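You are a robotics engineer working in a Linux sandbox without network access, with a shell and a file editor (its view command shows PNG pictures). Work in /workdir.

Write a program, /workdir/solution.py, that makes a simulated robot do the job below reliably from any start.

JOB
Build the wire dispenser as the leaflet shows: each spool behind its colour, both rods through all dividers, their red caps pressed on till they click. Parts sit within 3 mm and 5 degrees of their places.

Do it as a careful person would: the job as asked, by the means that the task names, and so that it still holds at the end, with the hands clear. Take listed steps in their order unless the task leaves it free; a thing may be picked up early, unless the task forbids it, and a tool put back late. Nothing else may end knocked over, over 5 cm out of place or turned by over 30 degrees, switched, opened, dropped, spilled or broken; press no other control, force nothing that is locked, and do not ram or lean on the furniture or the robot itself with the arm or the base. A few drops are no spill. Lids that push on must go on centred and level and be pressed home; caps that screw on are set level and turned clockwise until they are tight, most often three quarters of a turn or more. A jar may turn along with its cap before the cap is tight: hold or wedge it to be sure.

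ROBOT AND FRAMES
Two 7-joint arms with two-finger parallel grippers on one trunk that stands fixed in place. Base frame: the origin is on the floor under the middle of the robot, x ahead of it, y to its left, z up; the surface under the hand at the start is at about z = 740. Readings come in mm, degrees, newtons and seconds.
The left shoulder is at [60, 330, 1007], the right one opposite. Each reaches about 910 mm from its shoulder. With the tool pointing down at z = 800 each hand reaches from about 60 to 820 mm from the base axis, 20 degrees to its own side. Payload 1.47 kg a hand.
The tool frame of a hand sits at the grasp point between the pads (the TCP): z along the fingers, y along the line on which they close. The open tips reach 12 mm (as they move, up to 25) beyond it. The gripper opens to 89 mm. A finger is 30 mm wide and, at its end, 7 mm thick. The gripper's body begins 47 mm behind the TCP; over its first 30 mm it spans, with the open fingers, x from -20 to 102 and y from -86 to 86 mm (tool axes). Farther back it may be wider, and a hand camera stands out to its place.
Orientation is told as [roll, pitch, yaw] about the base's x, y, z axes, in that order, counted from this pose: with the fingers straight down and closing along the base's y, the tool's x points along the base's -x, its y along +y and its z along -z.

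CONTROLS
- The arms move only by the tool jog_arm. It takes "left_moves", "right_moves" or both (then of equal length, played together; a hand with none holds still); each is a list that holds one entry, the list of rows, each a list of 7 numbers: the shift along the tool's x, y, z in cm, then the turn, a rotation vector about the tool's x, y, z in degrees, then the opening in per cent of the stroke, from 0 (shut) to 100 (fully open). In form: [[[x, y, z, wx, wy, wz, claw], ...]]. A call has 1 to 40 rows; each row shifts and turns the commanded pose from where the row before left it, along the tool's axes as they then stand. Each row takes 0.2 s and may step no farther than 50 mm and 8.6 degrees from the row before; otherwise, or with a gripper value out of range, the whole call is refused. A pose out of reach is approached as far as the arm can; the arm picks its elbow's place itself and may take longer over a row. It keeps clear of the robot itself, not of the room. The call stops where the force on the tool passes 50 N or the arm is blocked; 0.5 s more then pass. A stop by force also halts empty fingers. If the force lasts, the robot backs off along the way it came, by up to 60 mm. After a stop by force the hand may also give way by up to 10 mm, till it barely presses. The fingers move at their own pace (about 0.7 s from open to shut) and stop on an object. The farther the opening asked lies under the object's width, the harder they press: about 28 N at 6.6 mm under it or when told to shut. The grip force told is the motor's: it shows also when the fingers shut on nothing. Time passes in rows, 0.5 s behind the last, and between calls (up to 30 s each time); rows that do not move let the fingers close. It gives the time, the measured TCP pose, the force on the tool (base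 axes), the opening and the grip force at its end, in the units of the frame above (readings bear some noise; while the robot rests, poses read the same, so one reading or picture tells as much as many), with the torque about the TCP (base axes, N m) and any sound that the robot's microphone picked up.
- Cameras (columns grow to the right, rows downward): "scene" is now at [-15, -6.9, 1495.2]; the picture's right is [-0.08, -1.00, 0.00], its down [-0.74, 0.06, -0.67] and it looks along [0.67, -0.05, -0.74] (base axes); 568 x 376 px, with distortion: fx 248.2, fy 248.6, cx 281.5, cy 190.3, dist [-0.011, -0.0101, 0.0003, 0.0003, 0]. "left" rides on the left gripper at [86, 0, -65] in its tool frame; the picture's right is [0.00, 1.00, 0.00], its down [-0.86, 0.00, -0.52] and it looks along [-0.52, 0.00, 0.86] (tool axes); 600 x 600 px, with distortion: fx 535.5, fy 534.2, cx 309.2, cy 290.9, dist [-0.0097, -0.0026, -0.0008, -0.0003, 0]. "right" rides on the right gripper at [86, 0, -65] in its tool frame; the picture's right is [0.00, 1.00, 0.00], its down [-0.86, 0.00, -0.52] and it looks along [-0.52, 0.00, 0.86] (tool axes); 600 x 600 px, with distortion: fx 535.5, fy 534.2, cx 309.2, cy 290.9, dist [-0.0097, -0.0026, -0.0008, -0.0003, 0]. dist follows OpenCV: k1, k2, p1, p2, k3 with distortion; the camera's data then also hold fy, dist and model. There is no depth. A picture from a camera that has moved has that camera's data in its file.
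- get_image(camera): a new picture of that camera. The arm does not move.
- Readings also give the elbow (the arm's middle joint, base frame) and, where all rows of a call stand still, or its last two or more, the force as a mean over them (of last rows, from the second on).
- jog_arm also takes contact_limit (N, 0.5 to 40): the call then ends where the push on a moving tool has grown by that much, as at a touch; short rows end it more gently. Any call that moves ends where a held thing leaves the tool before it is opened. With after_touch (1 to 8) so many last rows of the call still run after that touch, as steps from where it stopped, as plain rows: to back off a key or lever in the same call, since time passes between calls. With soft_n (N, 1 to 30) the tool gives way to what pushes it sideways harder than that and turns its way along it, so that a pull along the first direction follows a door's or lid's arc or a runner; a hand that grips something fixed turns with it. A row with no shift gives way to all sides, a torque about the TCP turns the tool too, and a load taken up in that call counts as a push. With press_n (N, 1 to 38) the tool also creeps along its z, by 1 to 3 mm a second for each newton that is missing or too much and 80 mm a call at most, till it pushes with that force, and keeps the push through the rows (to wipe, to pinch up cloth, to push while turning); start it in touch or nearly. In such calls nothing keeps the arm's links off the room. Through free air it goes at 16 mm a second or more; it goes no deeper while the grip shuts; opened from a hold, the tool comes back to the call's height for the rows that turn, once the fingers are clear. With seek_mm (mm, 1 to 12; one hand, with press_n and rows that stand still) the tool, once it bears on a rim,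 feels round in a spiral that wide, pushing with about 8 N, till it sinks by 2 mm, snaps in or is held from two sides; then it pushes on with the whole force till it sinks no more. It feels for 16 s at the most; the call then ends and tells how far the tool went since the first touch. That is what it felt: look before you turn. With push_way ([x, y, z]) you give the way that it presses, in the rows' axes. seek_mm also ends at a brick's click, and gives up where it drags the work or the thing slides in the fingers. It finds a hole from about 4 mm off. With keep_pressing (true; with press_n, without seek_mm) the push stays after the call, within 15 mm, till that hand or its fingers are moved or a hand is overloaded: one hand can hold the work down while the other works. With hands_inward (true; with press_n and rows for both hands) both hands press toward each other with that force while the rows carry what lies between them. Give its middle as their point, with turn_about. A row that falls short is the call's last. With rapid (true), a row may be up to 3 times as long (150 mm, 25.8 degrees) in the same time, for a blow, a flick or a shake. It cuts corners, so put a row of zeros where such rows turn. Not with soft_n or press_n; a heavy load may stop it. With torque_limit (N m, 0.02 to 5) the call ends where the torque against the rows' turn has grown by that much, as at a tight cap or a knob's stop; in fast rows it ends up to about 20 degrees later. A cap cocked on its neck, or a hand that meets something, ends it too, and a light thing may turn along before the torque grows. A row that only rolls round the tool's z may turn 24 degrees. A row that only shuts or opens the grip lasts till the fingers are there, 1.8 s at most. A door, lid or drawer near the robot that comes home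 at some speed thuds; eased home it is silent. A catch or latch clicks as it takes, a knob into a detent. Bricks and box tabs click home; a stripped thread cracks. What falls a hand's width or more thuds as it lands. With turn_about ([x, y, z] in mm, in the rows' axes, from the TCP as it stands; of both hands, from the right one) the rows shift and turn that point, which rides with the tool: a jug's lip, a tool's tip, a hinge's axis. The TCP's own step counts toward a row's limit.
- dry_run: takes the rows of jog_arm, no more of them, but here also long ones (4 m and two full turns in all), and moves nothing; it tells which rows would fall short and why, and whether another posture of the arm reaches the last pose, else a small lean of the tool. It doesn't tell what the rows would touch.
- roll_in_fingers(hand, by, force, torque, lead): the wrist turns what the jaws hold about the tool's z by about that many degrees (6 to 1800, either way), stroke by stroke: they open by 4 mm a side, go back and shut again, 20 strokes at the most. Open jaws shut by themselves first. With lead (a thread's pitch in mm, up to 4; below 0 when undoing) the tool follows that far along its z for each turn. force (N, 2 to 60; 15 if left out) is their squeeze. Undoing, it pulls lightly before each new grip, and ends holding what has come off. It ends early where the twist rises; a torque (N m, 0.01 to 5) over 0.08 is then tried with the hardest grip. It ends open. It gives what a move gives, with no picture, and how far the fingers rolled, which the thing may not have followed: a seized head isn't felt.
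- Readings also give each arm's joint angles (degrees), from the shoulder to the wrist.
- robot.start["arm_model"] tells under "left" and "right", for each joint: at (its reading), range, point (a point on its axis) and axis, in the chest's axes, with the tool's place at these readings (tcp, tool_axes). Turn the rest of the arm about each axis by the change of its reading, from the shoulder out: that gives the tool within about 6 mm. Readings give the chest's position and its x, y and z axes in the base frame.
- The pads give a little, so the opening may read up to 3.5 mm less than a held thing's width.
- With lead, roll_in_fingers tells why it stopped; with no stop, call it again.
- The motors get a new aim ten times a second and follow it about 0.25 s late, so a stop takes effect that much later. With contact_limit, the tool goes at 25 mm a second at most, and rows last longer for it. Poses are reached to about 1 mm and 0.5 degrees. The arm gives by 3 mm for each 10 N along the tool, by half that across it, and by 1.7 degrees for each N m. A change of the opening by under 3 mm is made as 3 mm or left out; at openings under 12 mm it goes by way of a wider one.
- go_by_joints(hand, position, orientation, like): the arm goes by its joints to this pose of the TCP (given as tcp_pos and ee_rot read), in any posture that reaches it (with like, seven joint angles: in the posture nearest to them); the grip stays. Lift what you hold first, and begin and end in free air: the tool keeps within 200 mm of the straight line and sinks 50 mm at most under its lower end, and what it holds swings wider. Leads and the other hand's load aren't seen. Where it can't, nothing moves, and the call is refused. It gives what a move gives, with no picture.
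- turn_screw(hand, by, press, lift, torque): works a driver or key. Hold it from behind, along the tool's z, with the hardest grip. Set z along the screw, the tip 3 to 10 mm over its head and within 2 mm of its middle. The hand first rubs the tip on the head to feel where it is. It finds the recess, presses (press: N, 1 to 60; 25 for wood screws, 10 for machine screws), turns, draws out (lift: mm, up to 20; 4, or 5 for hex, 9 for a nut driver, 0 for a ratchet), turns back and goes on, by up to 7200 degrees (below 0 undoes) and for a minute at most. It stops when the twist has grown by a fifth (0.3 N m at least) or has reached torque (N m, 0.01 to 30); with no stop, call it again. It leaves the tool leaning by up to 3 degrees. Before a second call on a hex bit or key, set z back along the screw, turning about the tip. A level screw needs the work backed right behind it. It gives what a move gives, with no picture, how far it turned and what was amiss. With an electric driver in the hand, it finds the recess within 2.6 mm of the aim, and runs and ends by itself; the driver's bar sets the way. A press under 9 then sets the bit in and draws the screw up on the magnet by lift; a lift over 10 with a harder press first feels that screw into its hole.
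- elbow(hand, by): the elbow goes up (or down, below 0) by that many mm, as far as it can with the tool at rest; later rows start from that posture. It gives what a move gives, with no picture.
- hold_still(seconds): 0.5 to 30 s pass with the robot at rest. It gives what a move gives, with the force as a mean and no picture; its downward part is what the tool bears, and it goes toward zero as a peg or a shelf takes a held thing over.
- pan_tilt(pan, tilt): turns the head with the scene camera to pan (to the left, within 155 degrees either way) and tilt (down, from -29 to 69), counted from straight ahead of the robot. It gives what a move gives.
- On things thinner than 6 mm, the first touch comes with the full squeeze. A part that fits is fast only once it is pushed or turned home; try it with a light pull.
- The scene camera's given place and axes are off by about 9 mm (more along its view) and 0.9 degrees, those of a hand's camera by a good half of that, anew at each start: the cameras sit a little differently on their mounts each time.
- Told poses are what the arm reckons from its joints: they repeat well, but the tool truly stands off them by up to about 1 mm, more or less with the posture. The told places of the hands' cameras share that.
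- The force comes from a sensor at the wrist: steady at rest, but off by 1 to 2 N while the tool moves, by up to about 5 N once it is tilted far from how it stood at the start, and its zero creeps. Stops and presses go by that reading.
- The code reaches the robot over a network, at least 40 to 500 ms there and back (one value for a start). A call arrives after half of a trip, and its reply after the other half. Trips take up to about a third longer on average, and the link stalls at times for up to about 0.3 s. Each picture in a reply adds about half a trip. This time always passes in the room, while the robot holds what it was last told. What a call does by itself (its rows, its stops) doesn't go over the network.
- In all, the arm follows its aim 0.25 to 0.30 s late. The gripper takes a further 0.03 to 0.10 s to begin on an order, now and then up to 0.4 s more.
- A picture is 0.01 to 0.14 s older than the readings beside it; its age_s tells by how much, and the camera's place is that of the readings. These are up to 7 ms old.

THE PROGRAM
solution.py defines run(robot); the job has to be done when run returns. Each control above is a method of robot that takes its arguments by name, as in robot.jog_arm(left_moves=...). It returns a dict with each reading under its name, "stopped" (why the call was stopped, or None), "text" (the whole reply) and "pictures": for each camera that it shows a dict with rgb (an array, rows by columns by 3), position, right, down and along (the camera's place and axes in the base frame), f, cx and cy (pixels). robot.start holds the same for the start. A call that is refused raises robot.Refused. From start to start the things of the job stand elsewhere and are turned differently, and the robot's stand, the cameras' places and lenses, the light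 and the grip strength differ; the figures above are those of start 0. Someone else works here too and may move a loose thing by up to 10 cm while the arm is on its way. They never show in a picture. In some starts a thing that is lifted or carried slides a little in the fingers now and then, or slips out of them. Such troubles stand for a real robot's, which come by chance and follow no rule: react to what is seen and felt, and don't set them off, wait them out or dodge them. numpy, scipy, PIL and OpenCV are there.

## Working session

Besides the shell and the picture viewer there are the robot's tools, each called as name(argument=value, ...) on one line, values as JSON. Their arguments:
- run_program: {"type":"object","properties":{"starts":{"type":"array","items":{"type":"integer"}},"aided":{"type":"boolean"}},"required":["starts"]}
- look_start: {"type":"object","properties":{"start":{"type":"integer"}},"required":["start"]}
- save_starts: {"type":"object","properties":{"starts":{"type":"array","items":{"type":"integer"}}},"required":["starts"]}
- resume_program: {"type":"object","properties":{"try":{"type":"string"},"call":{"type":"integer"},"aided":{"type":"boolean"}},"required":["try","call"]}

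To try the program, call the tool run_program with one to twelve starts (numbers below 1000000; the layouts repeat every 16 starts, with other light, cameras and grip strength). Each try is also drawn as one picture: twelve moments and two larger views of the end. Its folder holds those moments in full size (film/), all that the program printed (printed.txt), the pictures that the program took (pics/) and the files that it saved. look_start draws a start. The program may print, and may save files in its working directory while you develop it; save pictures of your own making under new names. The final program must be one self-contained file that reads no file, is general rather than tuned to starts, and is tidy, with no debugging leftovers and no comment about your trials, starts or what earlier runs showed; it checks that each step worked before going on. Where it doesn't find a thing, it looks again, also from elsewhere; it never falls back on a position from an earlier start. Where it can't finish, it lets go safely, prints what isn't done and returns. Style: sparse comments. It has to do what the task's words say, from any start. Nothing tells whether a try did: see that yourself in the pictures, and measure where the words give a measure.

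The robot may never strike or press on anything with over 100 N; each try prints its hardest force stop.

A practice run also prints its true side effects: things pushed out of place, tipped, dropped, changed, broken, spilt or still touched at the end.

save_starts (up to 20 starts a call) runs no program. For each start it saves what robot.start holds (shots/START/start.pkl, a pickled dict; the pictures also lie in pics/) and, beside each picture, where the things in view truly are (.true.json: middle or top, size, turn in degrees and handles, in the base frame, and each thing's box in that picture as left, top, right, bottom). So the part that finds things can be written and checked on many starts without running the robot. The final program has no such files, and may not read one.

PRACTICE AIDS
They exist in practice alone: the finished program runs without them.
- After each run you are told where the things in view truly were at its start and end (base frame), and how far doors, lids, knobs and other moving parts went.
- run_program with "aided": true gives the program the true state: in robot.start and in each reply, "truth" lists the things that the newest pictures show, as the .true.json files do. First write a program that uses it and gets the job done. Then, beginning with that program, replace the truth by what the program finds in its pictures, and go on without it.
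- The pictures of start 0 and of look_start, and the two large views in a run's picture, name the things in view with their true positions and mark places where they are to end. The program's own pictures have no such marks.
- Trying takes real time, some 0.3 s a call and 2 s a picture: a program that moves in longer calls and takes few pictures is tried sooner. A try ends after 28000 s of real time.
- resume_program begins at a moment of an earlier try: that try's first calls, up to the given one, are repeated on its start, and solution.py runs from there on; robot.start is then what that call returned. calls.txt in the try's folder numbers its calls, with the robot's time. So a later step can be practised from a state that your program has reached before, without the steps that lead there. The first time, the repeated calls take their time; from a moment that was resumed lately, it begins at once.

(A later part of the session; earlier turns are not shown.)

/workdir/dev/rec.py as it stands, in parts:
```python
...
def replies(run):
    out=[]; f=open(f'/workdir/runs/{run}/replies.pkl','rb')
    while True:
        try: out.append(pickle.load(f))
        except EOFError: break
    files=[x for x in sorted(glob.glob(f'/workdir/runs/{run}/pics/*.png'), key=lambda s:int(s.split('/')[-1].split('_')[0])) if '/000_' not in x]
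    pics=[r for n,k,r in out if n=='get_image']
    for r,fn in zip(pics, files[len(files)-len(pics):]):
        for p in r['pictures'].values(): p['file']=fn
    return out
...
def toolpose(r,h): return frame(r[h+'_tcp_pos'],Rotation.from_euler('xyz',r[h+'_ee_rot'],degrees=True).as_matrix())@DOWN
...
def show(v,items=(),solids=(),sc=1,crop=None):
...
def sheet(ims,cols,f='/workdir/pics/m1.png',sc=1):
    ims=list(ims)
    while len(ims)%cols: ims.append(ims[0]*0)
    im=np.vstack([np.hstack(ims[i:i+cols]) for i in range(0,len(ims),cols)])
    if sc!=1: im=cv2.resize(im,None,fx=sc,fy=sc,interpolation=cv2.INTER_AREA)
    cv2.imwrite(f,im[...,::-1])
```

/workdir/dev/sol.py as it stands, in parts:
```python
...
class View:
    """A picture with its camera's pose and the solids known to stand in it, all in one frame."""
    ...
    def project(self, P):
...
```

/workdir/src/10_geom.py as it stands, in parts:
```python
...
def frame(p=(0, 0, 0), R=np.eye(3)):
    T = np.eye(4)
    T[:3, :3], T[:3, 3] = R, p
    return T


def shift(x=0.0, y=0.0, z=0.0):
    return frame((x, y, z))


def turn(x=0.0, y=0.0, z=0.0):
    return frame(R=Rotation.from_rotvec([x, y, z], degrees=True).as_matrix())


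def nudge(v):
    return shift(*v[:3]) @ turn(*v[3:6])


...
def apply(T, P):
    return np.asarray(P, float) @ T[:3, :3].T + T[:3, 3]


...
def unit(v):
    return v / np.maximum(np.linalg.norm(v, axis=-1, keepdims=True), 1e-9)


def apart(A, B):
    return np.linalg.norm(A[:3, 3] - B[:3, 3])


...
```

```bash
cd /workdir/runs/008_start0 && grep -v '^  #\|register\|^      k' log.txt | cut -c1-190 | sed -n '1,28p;62,85p' ; echo ...; grep -v '^  #\|register\|^      k' log.txt | cut -c1-190 | sed -n '/== rod/,$p' | head -60
```

```text
base found [587.95 -69.52 762.     0.     0.     0.27]
mount right 6 [ 1.1  -3.92  1.79  0.23 -0.43 -0.13] base [587.46 -69.16 761.15   0.     0.     0.04] [1.08 1.   0.93]
mount left 6 [-0.69  1.57 10.    0.29  0.16  0.27] base [587.59 -69.95 761.24   0.     0.    -0.01] [0.95 1.01 1.04]
colours ['red', 'yellow', 'green', 'blue', 'black']
== divider 0
sighted [([697.9, 174.7, 747.5, 0.1], np.float64(0.84)), ([698.6, 136.8, 743.8, 0.0], np.float64(0.82)), ([698.1, 211.6, 745.7, -0.1], np.float64(0.81)), ([697.7, 322.7, 746.5, 0.0], np.floa
  near [697.88 174.13 746.65  -0.16  -0.19   0.05] 0.93
  hover [697.83 174.59 745.99   0.    -0.2    0.27] [0.82 0.75]
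   held [-0.4  -0.22 -0.26  0.36 -0.01  0.1 ] at [ 0.03 87.05 21.39  0.26 -0.01 -0.25] [np.float64(0.85), np.float64(0.66)]
   held [-0.26 -0.09 -0.07 -0.19  0.08 -0.01] at [-0.1  86.74  4.51 -0.32  0.07 -0.16] [np.float64(0.87), np.float64(0.7)]
   entry [ 0.26  0.41 16.52  0.17 -0.03 -0.18]
   ended [0.5  0.24 0.61 0.17 0.07 0.32]
== divider 1
  near [697.88 137.62 745.8    0.04  -0.11   0.04] 0.85
  hover [698.05 137.64 746.38   0.1   -0.42   0.02] [0.77 0.77]
   held [-0.58  0.03 -0.35 -0.16 -0.21  0.2 ] at [-1.21 52.84 21.7  -0.16 -0.21  0.12] [np.float64(0.89), np.float64(0.68)]
   held [0.   0.3  0.05 0.   0.01 0.11] at [ 0.31 52.33  5.34 -0.15 -0.09  0.22] [np.float64(0.87), np.float64(0.69)]
   entry [ 0.21 -0.27 16.64 -0.15 -0.09  0.22]
   ended [-0.2  -0.51  0.93  0.34  0.11 -0.19]
== divider 2
  near [698.19 211.65 746.56  -0.08  -0.13   0.08] 0.79
  hover [698.24 211.79 746.59   0.02  -0.34   0.03] [0.78 0.72]
   held [-0.96  0.26 -0.85 -0.1   0.06  0.1 ] at [-0.24 16.65 20.51 -0.1   0.06  0.14] [np.float64(0.89), np.float64(0.66)]
   held [ 0.36  0.15  0.06 -0.03  0.07  0.02] at [-0.15 16.43  4.67 -0.13  0.13  0.14] [np.float64(0.84), np.float64(0.66)]
   entry [ 0.15 -0.17 16.57 -0.13  0.13  0.14]
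   ended [ 0.41 -0.47  0.68 -0.13  0.03  0.14]
== divider 3
  near [697.56 323.1  746.68   0.17  -0.03   0.13] 0.91
   ended [ 0.68  0.09 13.07  0.07  0.08  0.07]
   held [-0.01 -0.1  -0.02  0.02 -0.05  0.07] at [ -0.02 -87.5    5.36   0.1   -0.07   0.21] [np.float64(0.9), np.float64(0.72)]
   entry [ 0.18 -0.1  17.16  0.1  -0.07  0.11]
   ended [-0.02  0.39 12.86  0.1  -0.07  0.01]
   held [-0.68  0.08 -0.04  0.08  0.08  0.04] at [  0.61 -87.38   4.92   0.17   0.01   0.18] [np.float64(0.91), np.float64(0.73)]
   entry [ 0.41  0.83 16.92  0.17  0.01  0.28]
   ended [ 0.43  0.31 12.93 -0.02 -0.19  0.15]
   held [ 0.31 -0.47  0.01 -0.06 -0.08  0.16] at [  0.7  -88.21   4.94  -0.08  -0.27   0.27] [np.float64(0.9), np.float64(0.71)]
   entry [ 0.6  -1.6  16.64 -0.08 -0.27  0.27]
   ended [ 0.29 -0.65 13.43  0.21 -0.07  0.12]
   held [ 0.08  0.26  0.29  0.11  0.07 -0.05] at [  0.72 -87.16   4.92   0.22  -0.     0.18] [np.float64(0.91), np.float64(0.74)]
   entry [ 0.63  1.24 16.82  0.22 -0.    0.18]
   ended [ 0.84  0.37 13.13 -0.08 -0.2   0.03]
   held [ 0.21  0.15 -0.4   0.11  0.04  0.05] at [ -0.32 -87.68   5.22   0.13  -0.16   0.12] [np.float64(0.92), np.float64(0.7)]
   entry [-0.22 -1.29 16.62  0.13 -0.16  0.12]
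   ended [ 0.09  0.11 12.22  0.13 -0.16  0.12]
   held [-0.25 -0.24  0.22 -0.07 -0.    0.  ] at [  0.84 -87.02   6.14   0.06  -0.16   0.1 ] [np.float64(0.9), np.float64(0.73)]
   entry [ 1.73 -0.72 17.54  0.06 -0.16  0.1 ]
   ended [ 1.53 -0.92 13.74  0.06 -0.16  0.1 ]
   held [ 0.23  0.07  0.02 -0.02 -0.03  0.07] at [  0.66 -87.24   4.76   0.04  -0.2    0.19] [np.float64(0.93), np.float64(0.72)]
   entry [-0.04  0.16 16.56  0.04 -0.2   0.19]
   ended [-0.14 -0.04  0.86  0.04 -0.2   0.19]
== spool 0
sighted [([700.0, -359.0, 770.3, 0.2], np.float64(0.97), 'black'), ([700.3, -409.5, 768.5, 0.3], np.float64(0.92), 'red'), ([700.1, -308.6, 769.0, -0.0], np.float64(0.9), 'blue'), ([699.8, -
...
== rod 23.0
sighted [([540.5, -445.2, 757.2, 0.1], np.float64(0.89)), ([497.1, -445.7, 756.5, 0.0], np.float64(0.85))]
  near [ 539.51 -444.93  756.88    0.77    0.     -0.08] 0.8
  hover [ 539.5  -444.33  759.72   -0.26   -0.      0.02] [0.82 0.82]
   held [-0.84 -1.95  1.72 -0.21  0.   -0.37] at [  22.68 -305.3    58.98   -0.11    0.     -0.2 ] [np.float64(0.95), np.float64(0.87)]
   held [ 0.97  2.07  0.49 -0.21  0.    0.02] at [  22.15 -293.7    57.77   -0.32    0.01   -0.41] [np.float64(0.94), np.float64(1.0)]
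   entry [-0.13 -3.31 -0.13 -0.32  0.    0.09]
   ended [-0.69 94.81  0.95  0.08  0.01  0.09]
   pushed [  -0.55  -35.91   18.26  127.25 -127.21   -0.11] [ 0.  -0.2  0.2]
   seated [-1. -8.  0.  0.  0.  0.] 0.0
== rod -23.0
  near [ 496.42 -445.    757.52    0.51    0.      0.05] 0.84
  hover [ 496.68 -444.23  760.27   -0.58   -0.      0.07] [0.76 0.83]
   held [ 0.36 -2.2   0.07 -0.13 -0.    0.06] at [ -24.08 -305.36   57.     -0.13   -0.3    -0.16] [np.float64(0.99), np.float64(0.92)]
   held [-0.41  1.03  0.45 -0.2   0.   -0.21] at [ -23.51 -294.76   58.23   -0.23    0.1    -0.29] [np.float64(0.89), np.float64(1.0)]
   entry [-0.3  -3.06  0.05 -0.23  0.1   0.21]
   ended [-0.24 85.93  0.71  0.07  0.1   0.21]
   pushed [  -0.08  -39.29   17.76 -127.11  127.35   -0.11] [-0.1 -0.2 -0.4]
   seated [-1. -8.  0.  0.  0.  0.] 0.0
== cap 23.0
sighted [([546.4, 199.3, 760.1, -90.0], np.float64(1.0)), ([504.9, 199.2, 759.2, -89.8], np.float64(1.0))]
  ! the left hand did not get where it was sent
  ! the left hand did not get where it was sent
sighted [([546.8, 199.5, 754.6, -0.2], np.float64(1.0)), ([502.1, 199.2, 755.8, -0.3], np.float64(0.97))]
  ! the left hand did not get where it was sent
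  ! the left hand did not get where it was sent
sighted []
sighted []
sighted []
sighted []
sighted []
Traceback (most recent call last):
  File "solution.py", line 1339, in run
    try: _run(_Rec(robot))
         ~~~~^^^^^^^^^^^^^
  File "solution.py", line 1295, in run
    job.set_cap(hole)
    ~~~~~~~~~~~^^^^^^
  File "solution.py", line 1248, in set_cap
    raise Trouble('no cap was found')
<run_path>.Trouble: no cap was found
```

View /workdir/runs/008_start0/film.png

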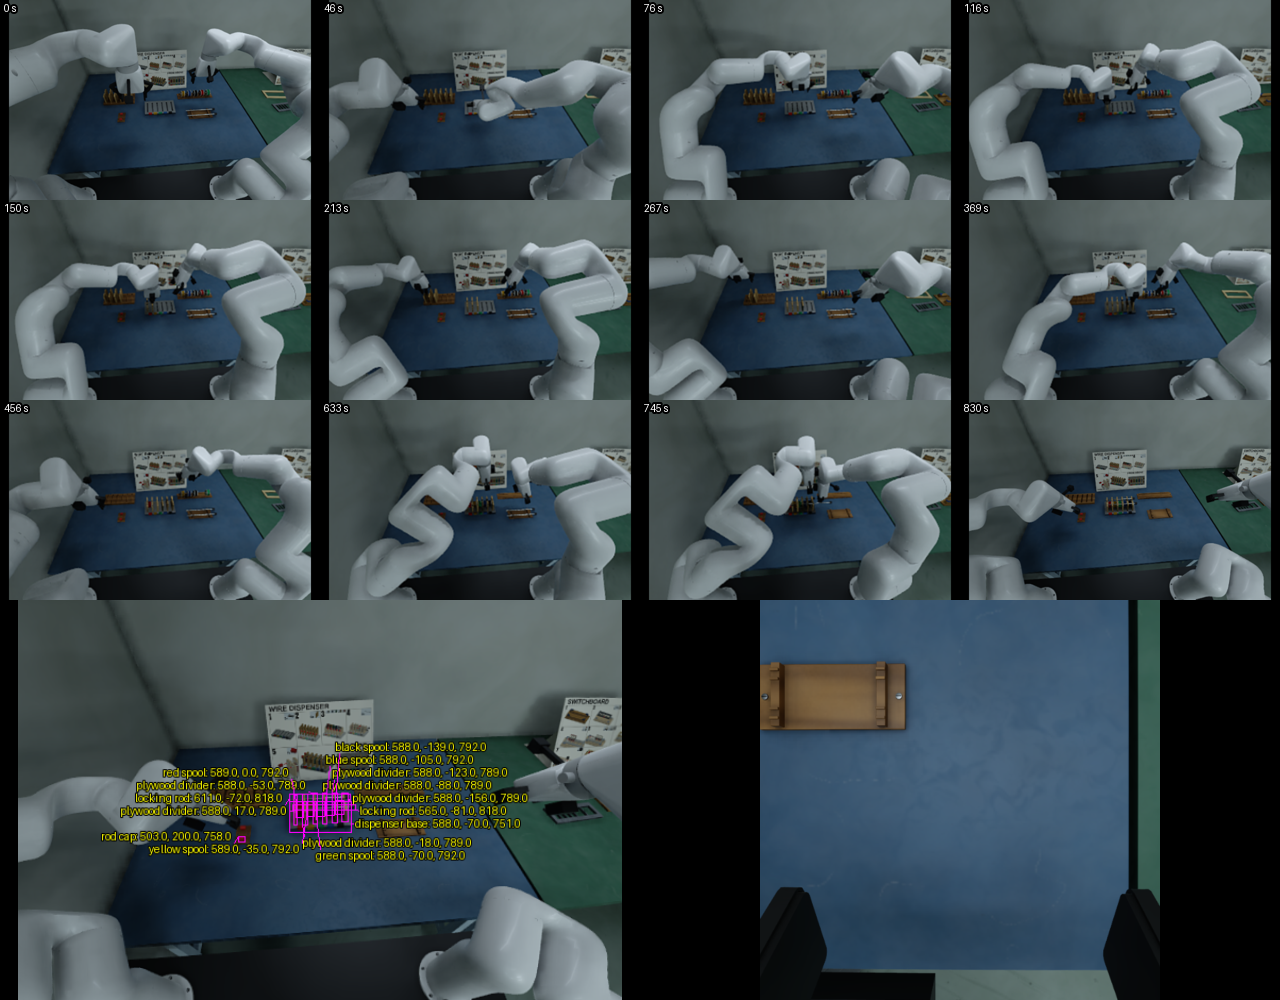

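```bash
cd /workdir/runs/008_start0 && sed -n '/== divider 5/,/== spool 0/p' log.txt | grep -v 'pic\|register\|^      k' | cut -c1-260 | sed -n '8,36p'; echo; sed -n '/== rod -23/,$p' log.txt | grep -v 'pic\|register\|^      k' | cut -c1-330 | sed -n '22,52p'
```

```text
  #168 l [693.5, 249.1, 849.7] [0.2, 10.1, -179.8] F [0.2, -0.3, 0.6] op 19.6 0.1 elb [273, 396, 1203] j7 29 t 315.9 
  #169 l [694.1, 249.3, 835.9] [0.2, 10.1, -179.8] F [-0.2, 0.1, 0.6] op 19.6 0.1 elb [278, 396, 1198] j7 30 t 318.4 
  #170 l [694.2, 249.4, 836.0] [0.2, 10.1, -179.8] F [-0.1, 0.2, 0.5] op 8.0 27.7 elb [278, 396, 1198] j7 30 t 320.2 
  #171 l [694.0, 248.9, 856.0] [0.2, 10.1, -179.8] F [0.1, -0.2, 0.0] op 8.0 28.0 elb [273, 398, 1203] j7 30 t 321.9 
  #172 l [694.0, 248.6, 936.0] [0.2, 10.1, -179.8] F [0.1, 0.1, 0.1] op 8.0 27.9 elb [254, 388, 1225] j7 25 t 323.9 
  #173 l [583.4, -157.2, 872.5] [0.2, 10.1, -179.8] F [0.6, 0.0, 0.3] op 8.0 27.8 elb [289, 187, 1130] j7 62 t 327.9 
   held [-0.35  0.33  0.07 -0.23 -0.13 -0.23] at [ -0.48 -87.76  21.61  -0.23  -0.13  -0.19] [np.float64(0.86), np.float64(0.77)]
  #176 l [584.8, -157.8, 854.9] [0.1, 10.1, -179.9] F [0.4, 0.1, 0.2] op 8.0 27.5 elb [291, 186, 1125] j7 62 t 331.0 
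   held [-0.17  0.02  0.22 -0.07  0.12  0.08] at [  0.63 -88.21   4.23  -0.2   -0.01  -0.19] [np.float64(0.94), np.float64(0.75)]
  #179 l [584.7, -157.9, 853.0] [0.2, 10.1, -179.9] F [0.1, 0.3, 0.3] op 8.0 27.9 elb [293, 186, 1124] j7 62 t 334.0 
   entry [ 0.53 -0.97 16.33 -0.29 -0.01 -0.21]
  #180 l [584.7, -157.8, 850.3] [0.1, 10.1, -179.9] F [0.1, 0.0, 0.4] op 8.0 27.9 elb [293, 186, 1122] j7 62 t 336.0 stopped in row 6 (left hand): the force on the tool changed by as much as was asked; the commanded pose now lies on the row's line, as far alon
   ended [ 0.53 -0.71 13.63 -0.2  -0.01 -0.19]
  #181 l [584.9, -157.9, 856.3] [-0.4, 10.1, -179.4] F [0.3, 0.0, -0.2] op 8.0 27.9 elb [290, 183, 1123] j7 62 t 337.5 
   held [-0.04  0.28 -0.29  0.16  0.04 -0.16] at [  0.74 -87.1    5.34   0.46   0.03   0.19] [np.float64(0.91), np.float64(0.76)]
  #184 l [584.0, -157.6, 853.4] [0.1, 10.1, -179.3] F [0.0, -0.2, 0.0] op 8.0 28.5 elb [291, 185, 1125] j7 63 t 340.4 
   entry [-0.15 -0.06 16.43 -0.04  0.03  0.2 ]
  #185 l [584.4, -157.5, 850.0] [0.1, 10.0, -179.5] F [0.6, 0.4, 0.5] op 8.0 27.8 elb [293, 186, 1123] j7 63 t 342.6 stopped in row 7 (left hand): the force on the tool changed by as much as was asked; the commanded pose now lies on the row's line, as far alon
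   ended [ 0.09  0.02 13.03 -0.04  0.13  0.  ]
  #186 l [584.0, -157.5, 856.1] [0.1, 10.1, -179.3] F [0.4, 0.3, 0.1] op 8.0 28.3 elb [292, 185, 1126] j7 63 t 344.0 
   held [ 0.24  0.31 -0.05  0.11 -0.05 -0.06] at [  0.04 -87.3    5.08   0.08  -0.02   0.17] [np.float64(0.9), np.float64(0.71)]
  #189 l [585.2, -157.4, 853.7] [0.1, 10.1, -179.3] F [0.5, 0.2, 0.1] op 8.0 27.6 elb [292, 185, 1124] j7 62 t 346.9 
   entry [ 1.24  0.3  16.68  0.08 -0.02  0.17]
  #190 l [584.8, -157.6, 850.1] [0.1, 10.0, -179.4] F [0.0, 0.4, 0.8] op 8.0 28.1 elb [292, 185, 1124] j7 63 t 348.9 stopped in row 7 (left hand): the force on the tool changed by as much as was asked; the commanded pose now lies on the row's line, as far alon
   ended [ 0.68  0.09 13.07  0.07  0.08  0.07]
  #191 l [584.0, -157.6, 856.4] [0.1, 10.1, -179.3] F [0.1, -0.2, 0.1] op 8.0 28.2 elb [291, 185, 1127] j7 62 t 350.4 
   held [-0.01 -0.1  -0.02  0.02 -0.05  0.07] at [ -0.02 -87.5    5.36   0.1   -0.07   0.21] [np.float64(0.9), np.float64(0.72)]
  #194 l [584.2, -157.7, 854.2] [0.1, 10.1, -179.4] F [0.1, 0.2, 0.4] op 8.0 27.9 elb [292, 186, 1126] j7 63 t 353.3 
   entry [ 0.18 -0.1  17.16  0.1  -0.07  0.11]

  #402 r [565.0, -275.2, 835.6] [0.2, -0.5, 90.5] F [-0.2, -0.2, -1.0] op 5.6 27.1 elb [193, -303, 1271] j7 92 t 733.8 
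  #403 r [565.3, -201.6, 836.2] [0.2, -0.4, 90.5] F [-0.1, -0.4, -1.9] op 5.6 27.0 elb [199, -284, 1266] j7 101 t 741.7 
   ended [-0.24 85.93  0.71  0.07  0.1   0.21]
  #404 r [565.3, -201.6, 836.2] [0.2, -0.4, 90.5] F [-0.2, -0.1, 0.0] op 16.0 0.1 elb [199, -284, 1266] j7 101 t 743.3 
  #405 r [565.4, -201.5, 866.7] [0.2, -0.4, 90.5] F [-0.4, 0.0, 0.1] op 16.0 0.1 elb [187, -295, 1272] j7 102 t 745.1 
  #406 r [564.8, -201.5, 870.7] [0.2, -0.4, 90.5] F [-0.2, -0.2, -0.1] op 16.0 0.1 elb [187, -295, 1274] j7 102 t 746.2 
  #407 r [564.9, -312.1, 857.8] [0.1, 0.1, 90.0] F [0.2, -0.2, -0.1] op 0.0 22.6 elb [184, -318, 1277] j7 90 t 748.2 
  #408 r [565.4, -311.3, 835.8] [0.1, 0.1, 90.0] F [-0.3, -0.3, 0.0] op 0.0 22.9 elb [194, -315, 1272] j7 90 t 750.6 
  #409 r [565.0, -201.0, 836.0] [-0.1, 0.0, 90.0] F [-0.1, -0.2, -0.4] op 0.0 22.5 elb [256, -473, 1178] j7 140 t 761.0 
   pushed [  -0.08  -39.29   17.76 -127.11  127.35   -0.11] [-0.1 -0.2 -0.4]
  #410 r [565.0, -201.1, 835.9] [-0.1, 0.0, 90.0] F [0.0, -0.2, -0.3] op 0.0 22.3 elb [256, -473, 1178] j7 140 t 763.2 
  #411 r [565.4, -205.4, 836.1] [-0.1, 0.0, 90.0] F [0.1, 0.0, -0.2] op 0.0 23.0 elb [254, -475, 1179] j7 140 t 764.7 
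  #412 r [565.1, -204.6, 880.7] [-0.1, 0.0, 90.0] F [0.0, -0.1, -0.1] op 0.0 21.8 elb [243, -473, 1191] j7 138 t 766.4 
   seated [-1. -8.  0.  0.  0.  0.] 0.0
== cap 23.0
  #414 r [399.4, -372.5, 1018.9] [-0.2, 15.1, 179.9] F [0.3, -0.7, -0.4] op 0.0 22.5 elb [22, -612, 1096] j7 44 t 771.1 
  #415 l [485.9, 200.9, 1059.5] [0.1, 31.0, -179.9] F [0.9, 0.0, 1.7] op 88.8 0.1 elb [-51, 262, 1275] j7 6 t 775.1 
sighted [([546.4, 199.3, 760.1, -90.0], np.float64(1.0)), ([504.9, 199.2, 759.2, -89.8], np.float64(1.0))]
  #417 l [514.5, 198.9, 853.7] [0.0, 25.8, -180.0] F [0.5, -0.2, 1.1] op 88.8 0.0 elb [126, 344, 1297] j7 59 t 778.5 
  #419 l [514.2, 199.4, 879.3] [0.0, 25.8, -180.0] F [0.8, -0.1, 1.4] op 88.8 0.0 elb [113, 371, 1297] j7 57 t 780.5 
  #420 l [523.2, 207.8, 884.0] [-0.8, 25.2, 153.9] F [0.7, 0.3, 1.5] op 88.8 0.1 elb [125, 441, 1274] j7 23 t 783.2 the left forearm leant on something, up to 33 N | hardest press of base, trunk or arm so far: 32 N | stopped in row 6 (left hand): the arm was blocked (forearm on something outside); the commanded pose is now the m
  ! the left hand did not get where it was sent
  #421 l [472.7, 199.2, 852.5] [0.0, 25.8, 179.8] F [0.7, -0.1, 1.6] op 88.8 0.1 elb [98, 366, 1300] j7 67 t 785.4 hardest press of base, trunk or arm so far: 32 N
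  #423 l [472.7, 199.3, 879.8] [0.1, 25.9, 179.8] F [0.5, -0.2, 1.6] op 88.8 0.0 elb [87, 406, 1294] j7 65 t 787.1 hardest press of base, trunk or arm so far: 32 N
  #424 l [481.3, 206.2, 883.2] [-0.7, 25.0, 156.8] F [0.8, -0.3, 1.3] op 88.8 0.0 elb [92, 441, 1280] j7 30 t 789.6 the left forearm leant on something, up to 24 N | hardest press of base, trunk or arm so far: 32 N | stopped in row 5 (left hand): the arm was blocked (forearm on something outside); the commanded pose is now the m
  ! the left hand did not get where it was sent
  #425 l [580.0, 151.5, 1059.6] [0.3, 30.9, 179.9] F [0.7, -0.1, 1.5] op 88.8 0.0 elb [103, 373, 1298] j7 44 t 791.8 hardest press of base, trunk or arm so far: 32 N
sighted [([546.8, 199.5, 754.6, -0.2], np.float64(1.0)), ([502.1, 199.2, 755.8, -0.3], np.float64(0.97))]
  #427 l [514.7, 199.6, 847.6] [0.2, 25.8, -179.7] F [0.8, -0.2, 1.3] op 88.8 0.0 elb [114, 291, 1297] j7 38 t 795.1 hardest press of base, trunk or arm so far: 32 N
  #429 l [514.6, 199.6, 879.6] [0.1, 25.9, -179.9] F [0.5, -0.2, 1.6] op 88.8 0.0 elb [109, 360, 1298] j7 55 t 797.0 hardest press of base, trunk or arm so far: 32 N
  #430 l [526.6, 209.5, 885.4] [-0.4, 24.9, 148.6] F [0.4, 0.2, 1.4] op 88.8 0.1 elb [127, 442, 1275] j7 10 t 799.8 the left forearm leant on something, up to 22 N | hardest press of base, trunk or arm so far: 32 N | stopped in row 6 (left hand): the arm was blocked (forearm on something outside); the commanded pose is now the m
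```

```bash
cd /workdir/runs/008_start0 && sed -n '/== spool 0/,/== rod 23/p' log.txt | grep -v '^  #\|register\|^      k\|sighted' | sed 's/np.float64//g' | cut -c1-150; grep -c 'leant\|touch' log.txt; grep -o 'elb \[[^]]*\]' log.txt | awk -F'[][, ]+' '{print $2,$3,$4}' | sort -n -k3 | head -3;  grep -o 'elb \[[^]]*\]' log.txt | awk -F'[][, ]+' '{print $2,$3,$4}' | sort -n -k2 | sed -n '1p;$p'; ls *.jpg | wc -l
```

```text
== spool 0
  near [ 699.81 -409.17  771.24   -0.17   -0.      0.16] 0.97
  hover [ 699.68 -409.05  770.93   -0.2    -0.      0.31] [0.97 0.96]
   held [-1.24 -0.73 -0.67  0.27  0.    0.55] at [ -1.43  68.98 106.42   0.27   0.     0.8 ] [(0.74), (0.94)]
   held [ 0.29  0.57  0.14 -0.43  0.    0.18] at [-0.28 70.65 96.06 -0.16  0.1   0.46] [(0.79), (0.87)]
   entry [ 0.42 -0.17 63.16 -0.16  0.1  -0.04]
   ended [ 0.72 -0.17 23.76 -0.16  0.1  -0.04]
   seated [ 0.38  0.93 -1.89  1.48  0.   -0.79] 0.8
== spool 1
  near [ 699.21 -258.78  771.92    0.02    0.05    0.06] 0.99
  hover [ 699.14 -258.88  770.56   -0.04    0.05    0.06] [0.97 0.96]
   held [-0.59  0.03 -0.25 -0.18  0.    0.29] at [ -0.01  35.05 108.18  -0.18  -0.1    0.12] [(0.8), (0.84)]
   held [ 0.09  0.24  0.3  -0.13 -0.    0.15] at [ 0.22 35.03 96.47 -0.31 -0.1   0.28] [(0.8), (0.79)]
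   entry [ 0.23 -0.43 63.48  0.19 -0.1  -0.17]
   ended [ 0.13  0.37 25.28  0.19 -0.1  -0.17]
   seated [ 0.27  1.53 -1.75  1.12  0.   -0.18] 0.88
== spool 2
  near [ 699.72 -458.91  771.33   -0.24    0.06    0.22] 0.95
  hover [ 699.63 -458.9   771.11   -0.06    0.06    0.11] [0.96 0.99]
   held [-0.65 -0.04 -0.73  0.12 -0.   -0.34] at [ -0.75   0.22 107.64   0.42   0.    -0.21] [(0.72), (0.82)]
   held [ 0.07 -0.17 -0.   -0.14 -0.    0.38] at [ 0.56 -0.47 96.44 -0.32  0.1   0.15] [(0.76), (0.79)]
   entry [-0.44  0.06 63.44  0.27  0.1   0.11]
   ended [ 0.56 -0.3  24.34 -0.22  0.1   0.06]
   seated [ 0.48  1.54 -1.13  1.64  0.   -0.18] 0.9
== spool 3
  near [ 699.64 -309.08  771.86   -0.08    0.      0.1 ] 0.97
  hover [ 699.51 -308.9   770.9    -0.07    0.      0.26] [0.97 0.93]
   held [-1.05 -0.99 -0.8   0.21  0.    0.37] at [ -0.93 -35.6  107.26   0.21   0.     0.72] [(0.77), (0.89)]
   held [ 0.06  0.25  0.09 -0.11 -0.    0.09] at [ -0.   -34.61  96.55   0.11   0.1    0.32] [(0.8), (0.87)]
   entry [-0.1   0.38 62.95  0.11  0.1  -0.28]
   ended [ 0.5   0.06 24.25  0.21  0.1   0.23]
   seated [ 0.57  1.25 -1.1   0.46 -0.    0.16] 0.9
== spool 4
  near [ 699.78 -359.01  771.48    0.04    0.      0.12] 0.93
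  hover [ 699.54 -358.87  771.09    0.08    0.      0.24] [0.95 0.86]
   held [-0.13 -0.76 -1.91 -0.08  0.   -0.52] at [ -0.9  -71.08 105.34   0.12  -0.1   -0.59] [(0.75), (0.71)]
   held [-0.45  1.23  1.64  0.12  0.    0.1 ] at [  0.16 -68.68  97.78   0.34  -0.1    0.38] [(0.75), (0.89)]
   entry [ 0.5  -0.44 62.67 -0.15 -0.    0.03]
   ended [ 0.2   0.03 24.97 -0.05 -0.   -0.06]
   seated [ 0.43  1.21 -1.6   0.96  0.   -0.11] 0.92
== rod 23.0
12
-100 -580 1014
22 -612 1096
78 -613 1097
78 -613 1097
74 451 1279
58
```

```bash
cd /workdir/dev && cat > t12.py <<'E'
from rec import *
R=replies('008_start0')
for i in (403,409,410):
    print(i,[l for l in R[i][2]['text'].split('\n') if not l.startswith(('left_','right_','chest','head','time'))], R[i][2]['left_tcp_pos'],R[i][2]['left_ee_rot'],R[i][2]['left_elbow'],R[i][2]['left_joint angles'])
for i,(n,k,r) in enumerate(R):
    if 'left_moves' in k and r['left_elbow'][1]>400: print(i,r['left_tcp_pos'],r['left_ee_rot'],r['left_elbow'],r['left_joint angles'])
m=R[0][2]['arm_model']['left']
print(m)
import pickle
ims=[]
for s in (0,4,11,3):
    st=pickle.load(open(f'/workdir/shots/{s}/start.pkl','rb')); v=View(st['pictures']['scene'])
    im=show(v)
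    by={0:-70,4:30,11:-120,3:-20}[s]
    for y,c in ((by+500,(255,0,0)),(by+560,(255,255,0)),(by+620,(0,255,0))):
        for q in v.project([(x,y,740) for x in range(250,1100,30)]): cv2.circle(im,tuple(int(a) for a in q),1,c,-1)
    ims.append(im)
sheet(ims,2)
E
python3 t12.py | cut -c1-900
```

```text
403 ["right joints allow a turn about the tool's z of: [0.0, -320.0]"] [555.9, -117.0, 984.2] [2.8, -6.9, -90.0] [172.1, 113.0, 1178.1] [-106.3, -49.6, 118.2, 63.9, 47.7, 82.7, 111.1]
409 ["right joints allow a turn about the tool's z of: [20.0, -230.0]"] [555.9, -117.1, 984.2] [2.8, -6.9, -90.0] [170.9, 113.0, 1177.9] [-106.3, -49.7, 118.2, 63.9, 47.7, 82.7, 111.1]
410 ["right joints allow a turn about the tool's z of: [20.0, -230.0]"] [555.9, -117.1, 984.2] [2.8, -6.9, -90.0] [170.9, 113.0, 1177.9] [-106.3, -49.7, 118.2, 63.9, 47.7, 82.7, 111.1]
103 [678.6, 322.3, 956.1] [0.1, 22.9, -179.9] [188.0, 410.0, 1262.8] [-48.5, 23.7, 54.8, 107.4, -31.6, 38.6, 21.7]
106 [692.8, 322.8, 881.5] [-0.2, 10.2, -180.0] [251.9, 426.0, 1213.3] [-37.0, 38.8, 47.9, 93.4, -36.2, 52.7, 22.3]
108 [693.6, 322.2, 849.1] [-0.2, 9.8, -180.0] [262.2, 428.0, 1203.0] [-35.4, 41.4, 45.4, 94.2, -38.1, 49.8, 23.6]
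109 [693.6, 323.5, 835.3] [-0.2, 9.9, -180.0] [266.1, 428.8, 1197.9] [-34.8, 42.4, 44.3, 94.6, -39.0, 48.2, 24.0]
110 [693.7, 323.5, 835.4] [-0.2, 9.9, -180.0] [266.1, 428.8, 1197.9] [-34.8, 42.4, 44.3, 94.6, -39.0, 48.2, 24.0]
111 [693.4, 323.3, 855.7] [-0.2, 9.9, -180.0] [260.0, 426.1, 1205.0] [-35.4, 40.6, 45.4, 94.1, -37.3, 50.2, 23.0]
112 [693.0, 323.6, 936.7] [-0.2, 9.8, -180.0] [241.1, 419.0, 1226.0] [-37.6, 35.6, 50.5, 88.9, -32.4, 60.1, 19.6]
144 [692.2, 285.5, 881.1] [-0.2, 10.1, -179.8] [257.9, 407.1, 1215.7] [-31.3, 37.8, 45.1, 93.1, -34.7, 52.5, 25.2]
146 [693.1, 285.9, 850.6] [-0.2, 10.1, -179.8] [267.0, 408.1, 1206.0] [-30.0, 40.2, 42.8, 94.2, -36.6, 49.1, 26.4]
147 [693.2, 286.1, 836.4] [-0.2, 10.1, -179.8] [272.0, 413.1, 1199.0] [-30.6, 42.0, 43.5, 94.5, -39.1, 48.1, 27.9]
148 [693.1, 286.1, 836.2] [-0.2, 10.1, -179.8] [272.0, 413.1, 1199.0] [-30.6, 42.0, 43.4, 94.5, -39.1, 48.1, 27.9]
149 [693.0, 285.8, 857.2] [-0.2, 10.1, -179.8] [264.9, 410.9, 1206.9] [-31.2, 40.2, 44.5, 94.0, -37.3, 50.1, 26.8]
150 [693.3, 286.2, 936.9] [-0.2, 10.0, -179.7] [246.3, 400.9, 1228.1] [-32.1, 34.6, 47.6, 88.7, -31.0, 59.4, 22.5]
420 [523.2, 207.8, 884.0] [-0.8, 25.2, 153.9] [125.7, 441.0, 1274.9] [-83.0, 24.3, 92.7, 141.9, -50.2, 21.1, 23.4]
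423 [472.7, 199.3, 879.8] [0.1, 25.9, 179.8] [87.0, 406.0, 1294.0] [-104.6, 18.2, 120.4, 149.6, -59.8, 24.9, 65.5]
424 [481.3, 206.2, 883.2] [-0.7, 25.0, 156.8] [92.0, 441.2, 1280.9] [-99.4, 24.1, 109.2, 149.7, -52.5, 20.7, 30.3]
430 [526.6, 209.5, 885.4] [-0.4, 24.9, 148.6] [127.0, 442.1, 1275.1] [-82.7, 24.4, 91.8, 141.5, -42.4, 20.5, 10.6]
434 [482.2, 210.0, 884.5] [-1.2, 24.5, 149.1] [89.8, 443.1, 1281.0] [-100.3, 24.5, 109.0, 149.8, -44.4, 20.1, 14.6]
435 [471.5, 202.6, 899.4] [-0.8, 24.9, 151.6] [74.0, 451.1, 1279.0] [-106.0, 27.1, 116.9, 151.0, -45.9, 23.2, 20.1]
436 [472.1, 205.1, 902.7] [-1.6, 25.1, 151.5] [67.9, 443.1, 1281.9] [-109.4, 25.7, 120.4, 151.3, -43.5, 22.5, 18.5]
437 [467.9, 211.4, 909.1] [-1.9, 25.2, 152.1] [53.9, 437.1, 1285.0] [-116.1, 25.7, 126.8, 152.6, -39.7, 22.6, 15.9]
440 [458.3, 218.4, 923.8] [-1.5, 23.7, 155.9] [38.0, 451.0, 1278.0] [-119.2, 29.9, 131.4, 152.4, -40.0, 29.4, 19.8]
{'at': [40.0, -11.5, -0.93, 110.09, -0.2, 81.41, -140.86], 'range': [[-175.0, 175.0], [-116.0, 118.0], [-175.0, 175.0], [-3.0, 181.0], [-175.0, 175.0], [-95.0, 178.0], [-175.0, 175.0]], 'point': [[60.0, 330.0, 0.0], [60.0, 330.0, 0.0], [15.3, 367.5, 287.1], [55.2, 335.1, 297.6], [327.1, 114.4, 323.0], [327.1, 114.4, 323.0], [386.1, 66.5, 226.1]], 'axis': [[0.0, 0.0, -1.0], [0.6428, 0.7661, 0.0], [0.1527, -0.1281, -0.9799], [0.6304, 0.7762, -0.0032], [-0.7672, 0.6237, 0.1494], [0.6308, 0.7759, 0.0002], [-0.0001, -0.0001, 1.0]], 'slides': [False, False, False, False, False, False, False], 'tcp': [386.1, 66.5, 76.3], 'tool_axes': [[-1.0, -0.0005, -0.0001], [-0.0005, 1.0, 0.0001], [0.0001, 0.0001, -1.0]]}
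```

View /workdir/pics/m1.png

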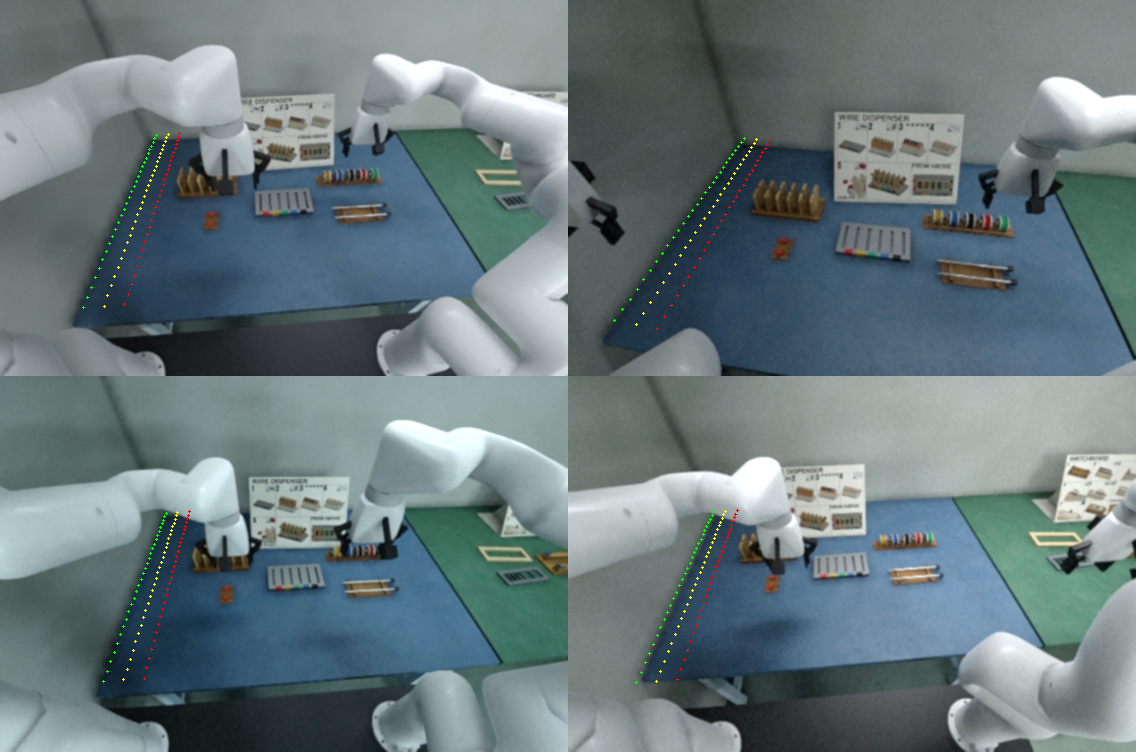

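```bash
cd /workdir/dev && cat > t13.py <<'E'
from rec import *
R=replies('008_start0')
class K:
    def __init__(s,m):
        s.at=np.array(m['at']); s.p=np.array(m['point']); s.a=unit(np.array(m['axis'])); s.home=frame(m['tcp'],np.array(m['tool_axes']).T)
    def fk(s,q):
        T=shift(0,0,1007); ps=[];ax=[]
        for p,a,d in zip(s.p,s.a,q-s.at):
            ps.append(apply(T,p)); ax.append(T[:3,:3]@a)
            T=T@shift(*p)@turn(*(a*d))@shift(*-p)
        return T@s.home,np.array(ps),np.array(ax)
    def step(s,q,goal):
        for _ in range(3):
            T,ps,ax=s.fk(q)
            J=np.vstack([np.cross(ax,T[:3,3]-ps).T*np.pi/180,ax.T])
            e=np.r_[goal[:3,3]-T[:3,3],Rotation.from_matrix(goal[:3,:3]@T[:3,:3].T).as_rotvec(degrees=True)]
            q=q+np.linalg.pinv(J)@e
        return q
k=K(R[0][2]['arm_model']['left']); last=R[0][2]; c=0
for i,(n,kw,r) in enumerate(R):
    if 'left_moves' in kw:
        q=np.array(last['left_joint angles']); T=k.fk(q)[0]; T0=T
        for row in kw['left_moves'][0]:
            for _ in range(3):
                T=T@nudge(np.r_[np.array(row[:3])*10,row[3:6]]/3); q=k.step(q,T)
        if apart(T,T0)>100 and c<32:
            c+=1;print(i,np.array(r['left_tcp_pos']).round(),round(r['left_ee_rot'][2]),'sim',k.fk(q)[1][3].round(),'real',r['left_elbow'],np.array(r['left_joint angles']).round(), round(apart(k.fk(np.array(r['left_joint angles']))[0],toolpose(r,'left')),1))
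    if 'time_s' in r: last=r
E
python3 t13.py
```

```text
1 [ 399.  289. 1020.] 0 sim [ -14.  390. 1289.] real [-15.2, 390.9, 1289.0] [  29.  -28.  -18.  134.   -9.   74. -165.] 0.2
5 [ 561.    0. 1060.] -180 sim [ 146.  305. 1291.] real [146.1, 304.0, 1291.0] [-12.  10.  54. 104. -36.  52.  59.] 0.7
7 [ 400.  270. 1020.] 180 sim [ -87.  292. 1263.] real [-88.3, 292.0, 1261.9] [ -9. -40.  17. 146.  11.  58.   1.] 0.7
21 [548. -68. 931.] -180 sim [ 233.  289. 1246.] real [233.1, 289.1, 1246.3] [ -0.  30.  54. 103. -63.  52.  84.] 0.9
35 [ 608.  220. 1060.] 180 sim [  75.  277. 1300.] real [75.0, 277.2, 1299.9] [-50. -11.  60. 120.   6.  35.   8.] 0.8
37 [678. 175. 957.] -180 sim [ 225.  379. 1250.] real [227.2, 377.9, 1249.2] [-30.  29.  54. 101. -43.  46.  43.] 1.1
47 [584.  17. 872.] 180 sim [ 271.  324. 1217.] real [271.0, 323.1, 1217.1] [-10.  38.  52.  98. -44.  56.  58.] 0.6
59 [679. 137. 954.] -180 sim [ 237.  362. 1244.] real [238.0, 362.2, 1243.1] [-23.  30.  51.  98. -44.  47.  46.] 0.4
69 [582. -17. 873.] -180 sim [ 280.  300. 1206.] real [277.1, 298.8, 1208.0] [ -2.  40.  49.  92. -43.  58.  60.] 0.7
81 [678. 211. 956.] 180 sim [ 212.  384. 1257.] real [214.1, 386.1, 1255.0] [-35.  27.  54. 103. -40.  43.  37.] 0.8
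91 [584. -53. 873.] -180 sim [ 288.  278. 1192.] real [286.0, 275.0, 1193.1] [  4.  44.  47.  85. -44.  60.  62.] 0.3
103 [679. 322. 956.] -180 sim [ 188.  413. 1263.] real [188.0, 410.0, 1262.8] [-48.  24.  55. 107. -32.  39.  22.] 0.6
113 [584. -88. 872.] -180 sim [ 292.  250. 1176.] real [291.9, 247.9, 1175.2] [ 11.  48.  45.  77. -44.  64.  62.] 0.5
141 [677. 286. 956.] -180 sim [ 192.  393. 1266.] real [192.9, 397.0, 1265.0] [-43.  23.  53. 108. -32.  38.  26.] 1.0
151 [ 583. -122.  874.] -180 sim [ 291.  217. 1157.] real [290.9, 219.1, 1157.9] [ 18.  52.  43.  69. -44.  67.  63.] 0.3
163 [678. 249. 954.] 180 sim [ 201.  383. 1264.] real [201.1, 387.0, 1263.0] [-38.  23.  51. 106. -34.  39.  31.] 1.0
173 [ 583. -157.  872.] -180 sim [ 289.  188. 1133.] real [289.9, 187.0, 1130.9] [ 24.  58.  41.  57. -44.  71.  62.] 0.4
229 [ 401.  270. 1020.] 180 sim [ -88.  273. 1259.] real [-85.8, 270.9, 1260.0] [-15. -41.  22. 145.  16.  59.  -3.] 0.2
234 [588. 139. 980.] -90 sim [ 188.  354. 1275.] real [186.0, 353.0, 1275.8] [-27.  17.  43. 102.  12.  60. 100.] 0.6
254 [ 401.  270. 1020.] 180 sim [ -82.  265. 1260.] real [-87.0, 265.0, 1258.0] [-17. -42.  23. 145.  17.  60.  -4.] 0.4
257 [587. 105. 981.] -90 sim [ 201.  354. 1268.] real [197.0, 352.9, 1269.9] [-26.  20.  47. 101.   8.  58. 105.] 0.1
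277 [ 401.  270. 1020.] 180 sim [ -81.  258. 1259.] real [-87.0, 258.0, 1256.1] [-18. -42.  24. 146.  18.  60.  -5.] 0.3
280 [588.  69. 981.] -90 sim [ 215.  353. 1260.] real [213.0, 355.0, 1261.1] [-25.  24.  52.  99.   3.  57. 112.] 0.3
300 [ 400.  270. 1020.] 180 sim [ -79.  246. 1257.] real [-87.1, 248.9, 1253.0] [-21. -43.  26. 145.  20.  61.  -7.] 0.3
303 [587.  35. 980.] -90 sim [ 232.  352. 1249.] real [229.8, 353.0, 1250.2] [-22.  28.  55.  95.  -3.  56. 118.] 0.7
323 [ 400.  270. 1019.] -180 sim [ -77.  237. 1254.] real [-86.9, 237.0, 1249.0] [-24. -44.  28. 145.  22.  61.  -8.] 0.7
326 [587.  -0. 980.] -90 sim [ 252.  347. 1234.] real [247.2, 345.8, 1238.3] [-18.  33.  56.  92.  -8.  57. 124.] 0.4
346 [ 400.  270. 1020.] 180 sim [ -75.  229. 1252.] real [-87.0, 230.2, 1246.0] [-26. -45.  30. 145.  24.  62. -10.] 0.7
351 [ 594. -108.  979.] -91 sim [ 202.  122. 1166.] real [187.1, 114.1, 1166.8] [-110.  -52.  117.   62.   52.   80.  107.] 1.0
381 [ 399.  270. 1019.] 180 sim [ -70.  231. 1256.] real [-87.9, 240.8, 1249.0] [-23. -44.  28. 146.  22.  61.  -8.] 0.4
384 [ 556. -116.  985.] -90 sim [ 186.  118. 1174.] real [171.1, 111.8, 1175.9] [-106.  -50.  117.   64.   49.   83.  110.] 0.1
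415 [ 486.  201. 1060.] -180 sim [ -42.  253. 1276.] real [-51.1, 262.0, 1275.0] [-19. -34.  34. 139.  16.  40.   6.] 0.3
```

```bash
cd /workdir/runs/008_start0 && ls *.jpg | tr '\n' ' '; cat > /workdir/dev/km.py <<'E'
import sys,cv2,numpy as np,glob
# km.py run scale cols k-numbers...
run,sc,cols=sys.argv[1],float(sys.argv[2]),int(sys.argv[3]); ims=[]
for k in sys.argv[4:]:
    if k[0]=='p':
        f=glob.glob(f'/workdir/runs/{run}/pics/{int(k[1:]):03d}_*.png')[0]; im=cv2.imread(f); im=(np.clip(im/np.percentile(im,99.5),0,1)**0.75*255).astype(np.uint8); im=cv2.resize(im,(600,600))
    else: im=cv2.imread(glob.glob(f'/workdir/runs/{run}/k{int(k):03d}_*.jpg')[0])
    for x in range(0,im.shape[1],600):
        t=im[:,x:x+600].copy(); cv2.putText(t,k,(4,20),0,0.7,(0,255,255),2); ims.append(t)
while len(ims)%cols: ims.append(ims[0]*0)
im=np.vstack([np.hstack(ims[i:i+cols]) for i in range(0,len(ims),cols)])
cv2.imwrite('/workdir/pics/m1.png',cv2.resize(im,None,fx=sc,fy=sc,interpolation=cv2.INTER_AREA))
E
python3 /workdir/dev/km.py 008_start0 0.66 4 22 41 42 53 54
```

```text
k001_approach.jpg k002_measure.jpg k003_measure.jpg k004_approach.jpg k005_measure.jpg k006_measure.jpg k007_approach.jpg k008_measure.jpg k009_measure.jpg k010_approach.jpg k011_measure.jpg k012_measure.jpg k013_measure.jpg k014_measure.jpg k015_measure.jpg k016_approach.jpg k017_measure.jpg k018_measure.jpg k019_approach.jpg k020_measure.jpg k021_measure.jpg k022_measure.jpg k023_measure.jpg k024_measure.jpg k025_measure.jpg k026_measure.jpg k027_measure.jpg k028_measure.jpg k029_measure.jpg k030_measure.jpg k031_approach.jpg k032_measure.jpg k033_measure.jpg k034_seated.jpg k035_approach.jpg k036_measure.jpg k037_measure.jpg k038_seated.jpg k039_approach.jpg k040_measure.jpg k041_measure.jpg k042_seated.jpg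 k043_approach.jpg k044_measure.jpg k045_measure.jpg k046_seated.jpg k047_approach.jpg k048_measure.jpg k049_measure.jpg k050_seated.jpg k051_approach.jpg k052_measure.jpg k053_measure.jpg k054_seated.jpg k055_approach.jpg k056_measure.jpg k057_measure.jpg k058_seated.jpg 
```

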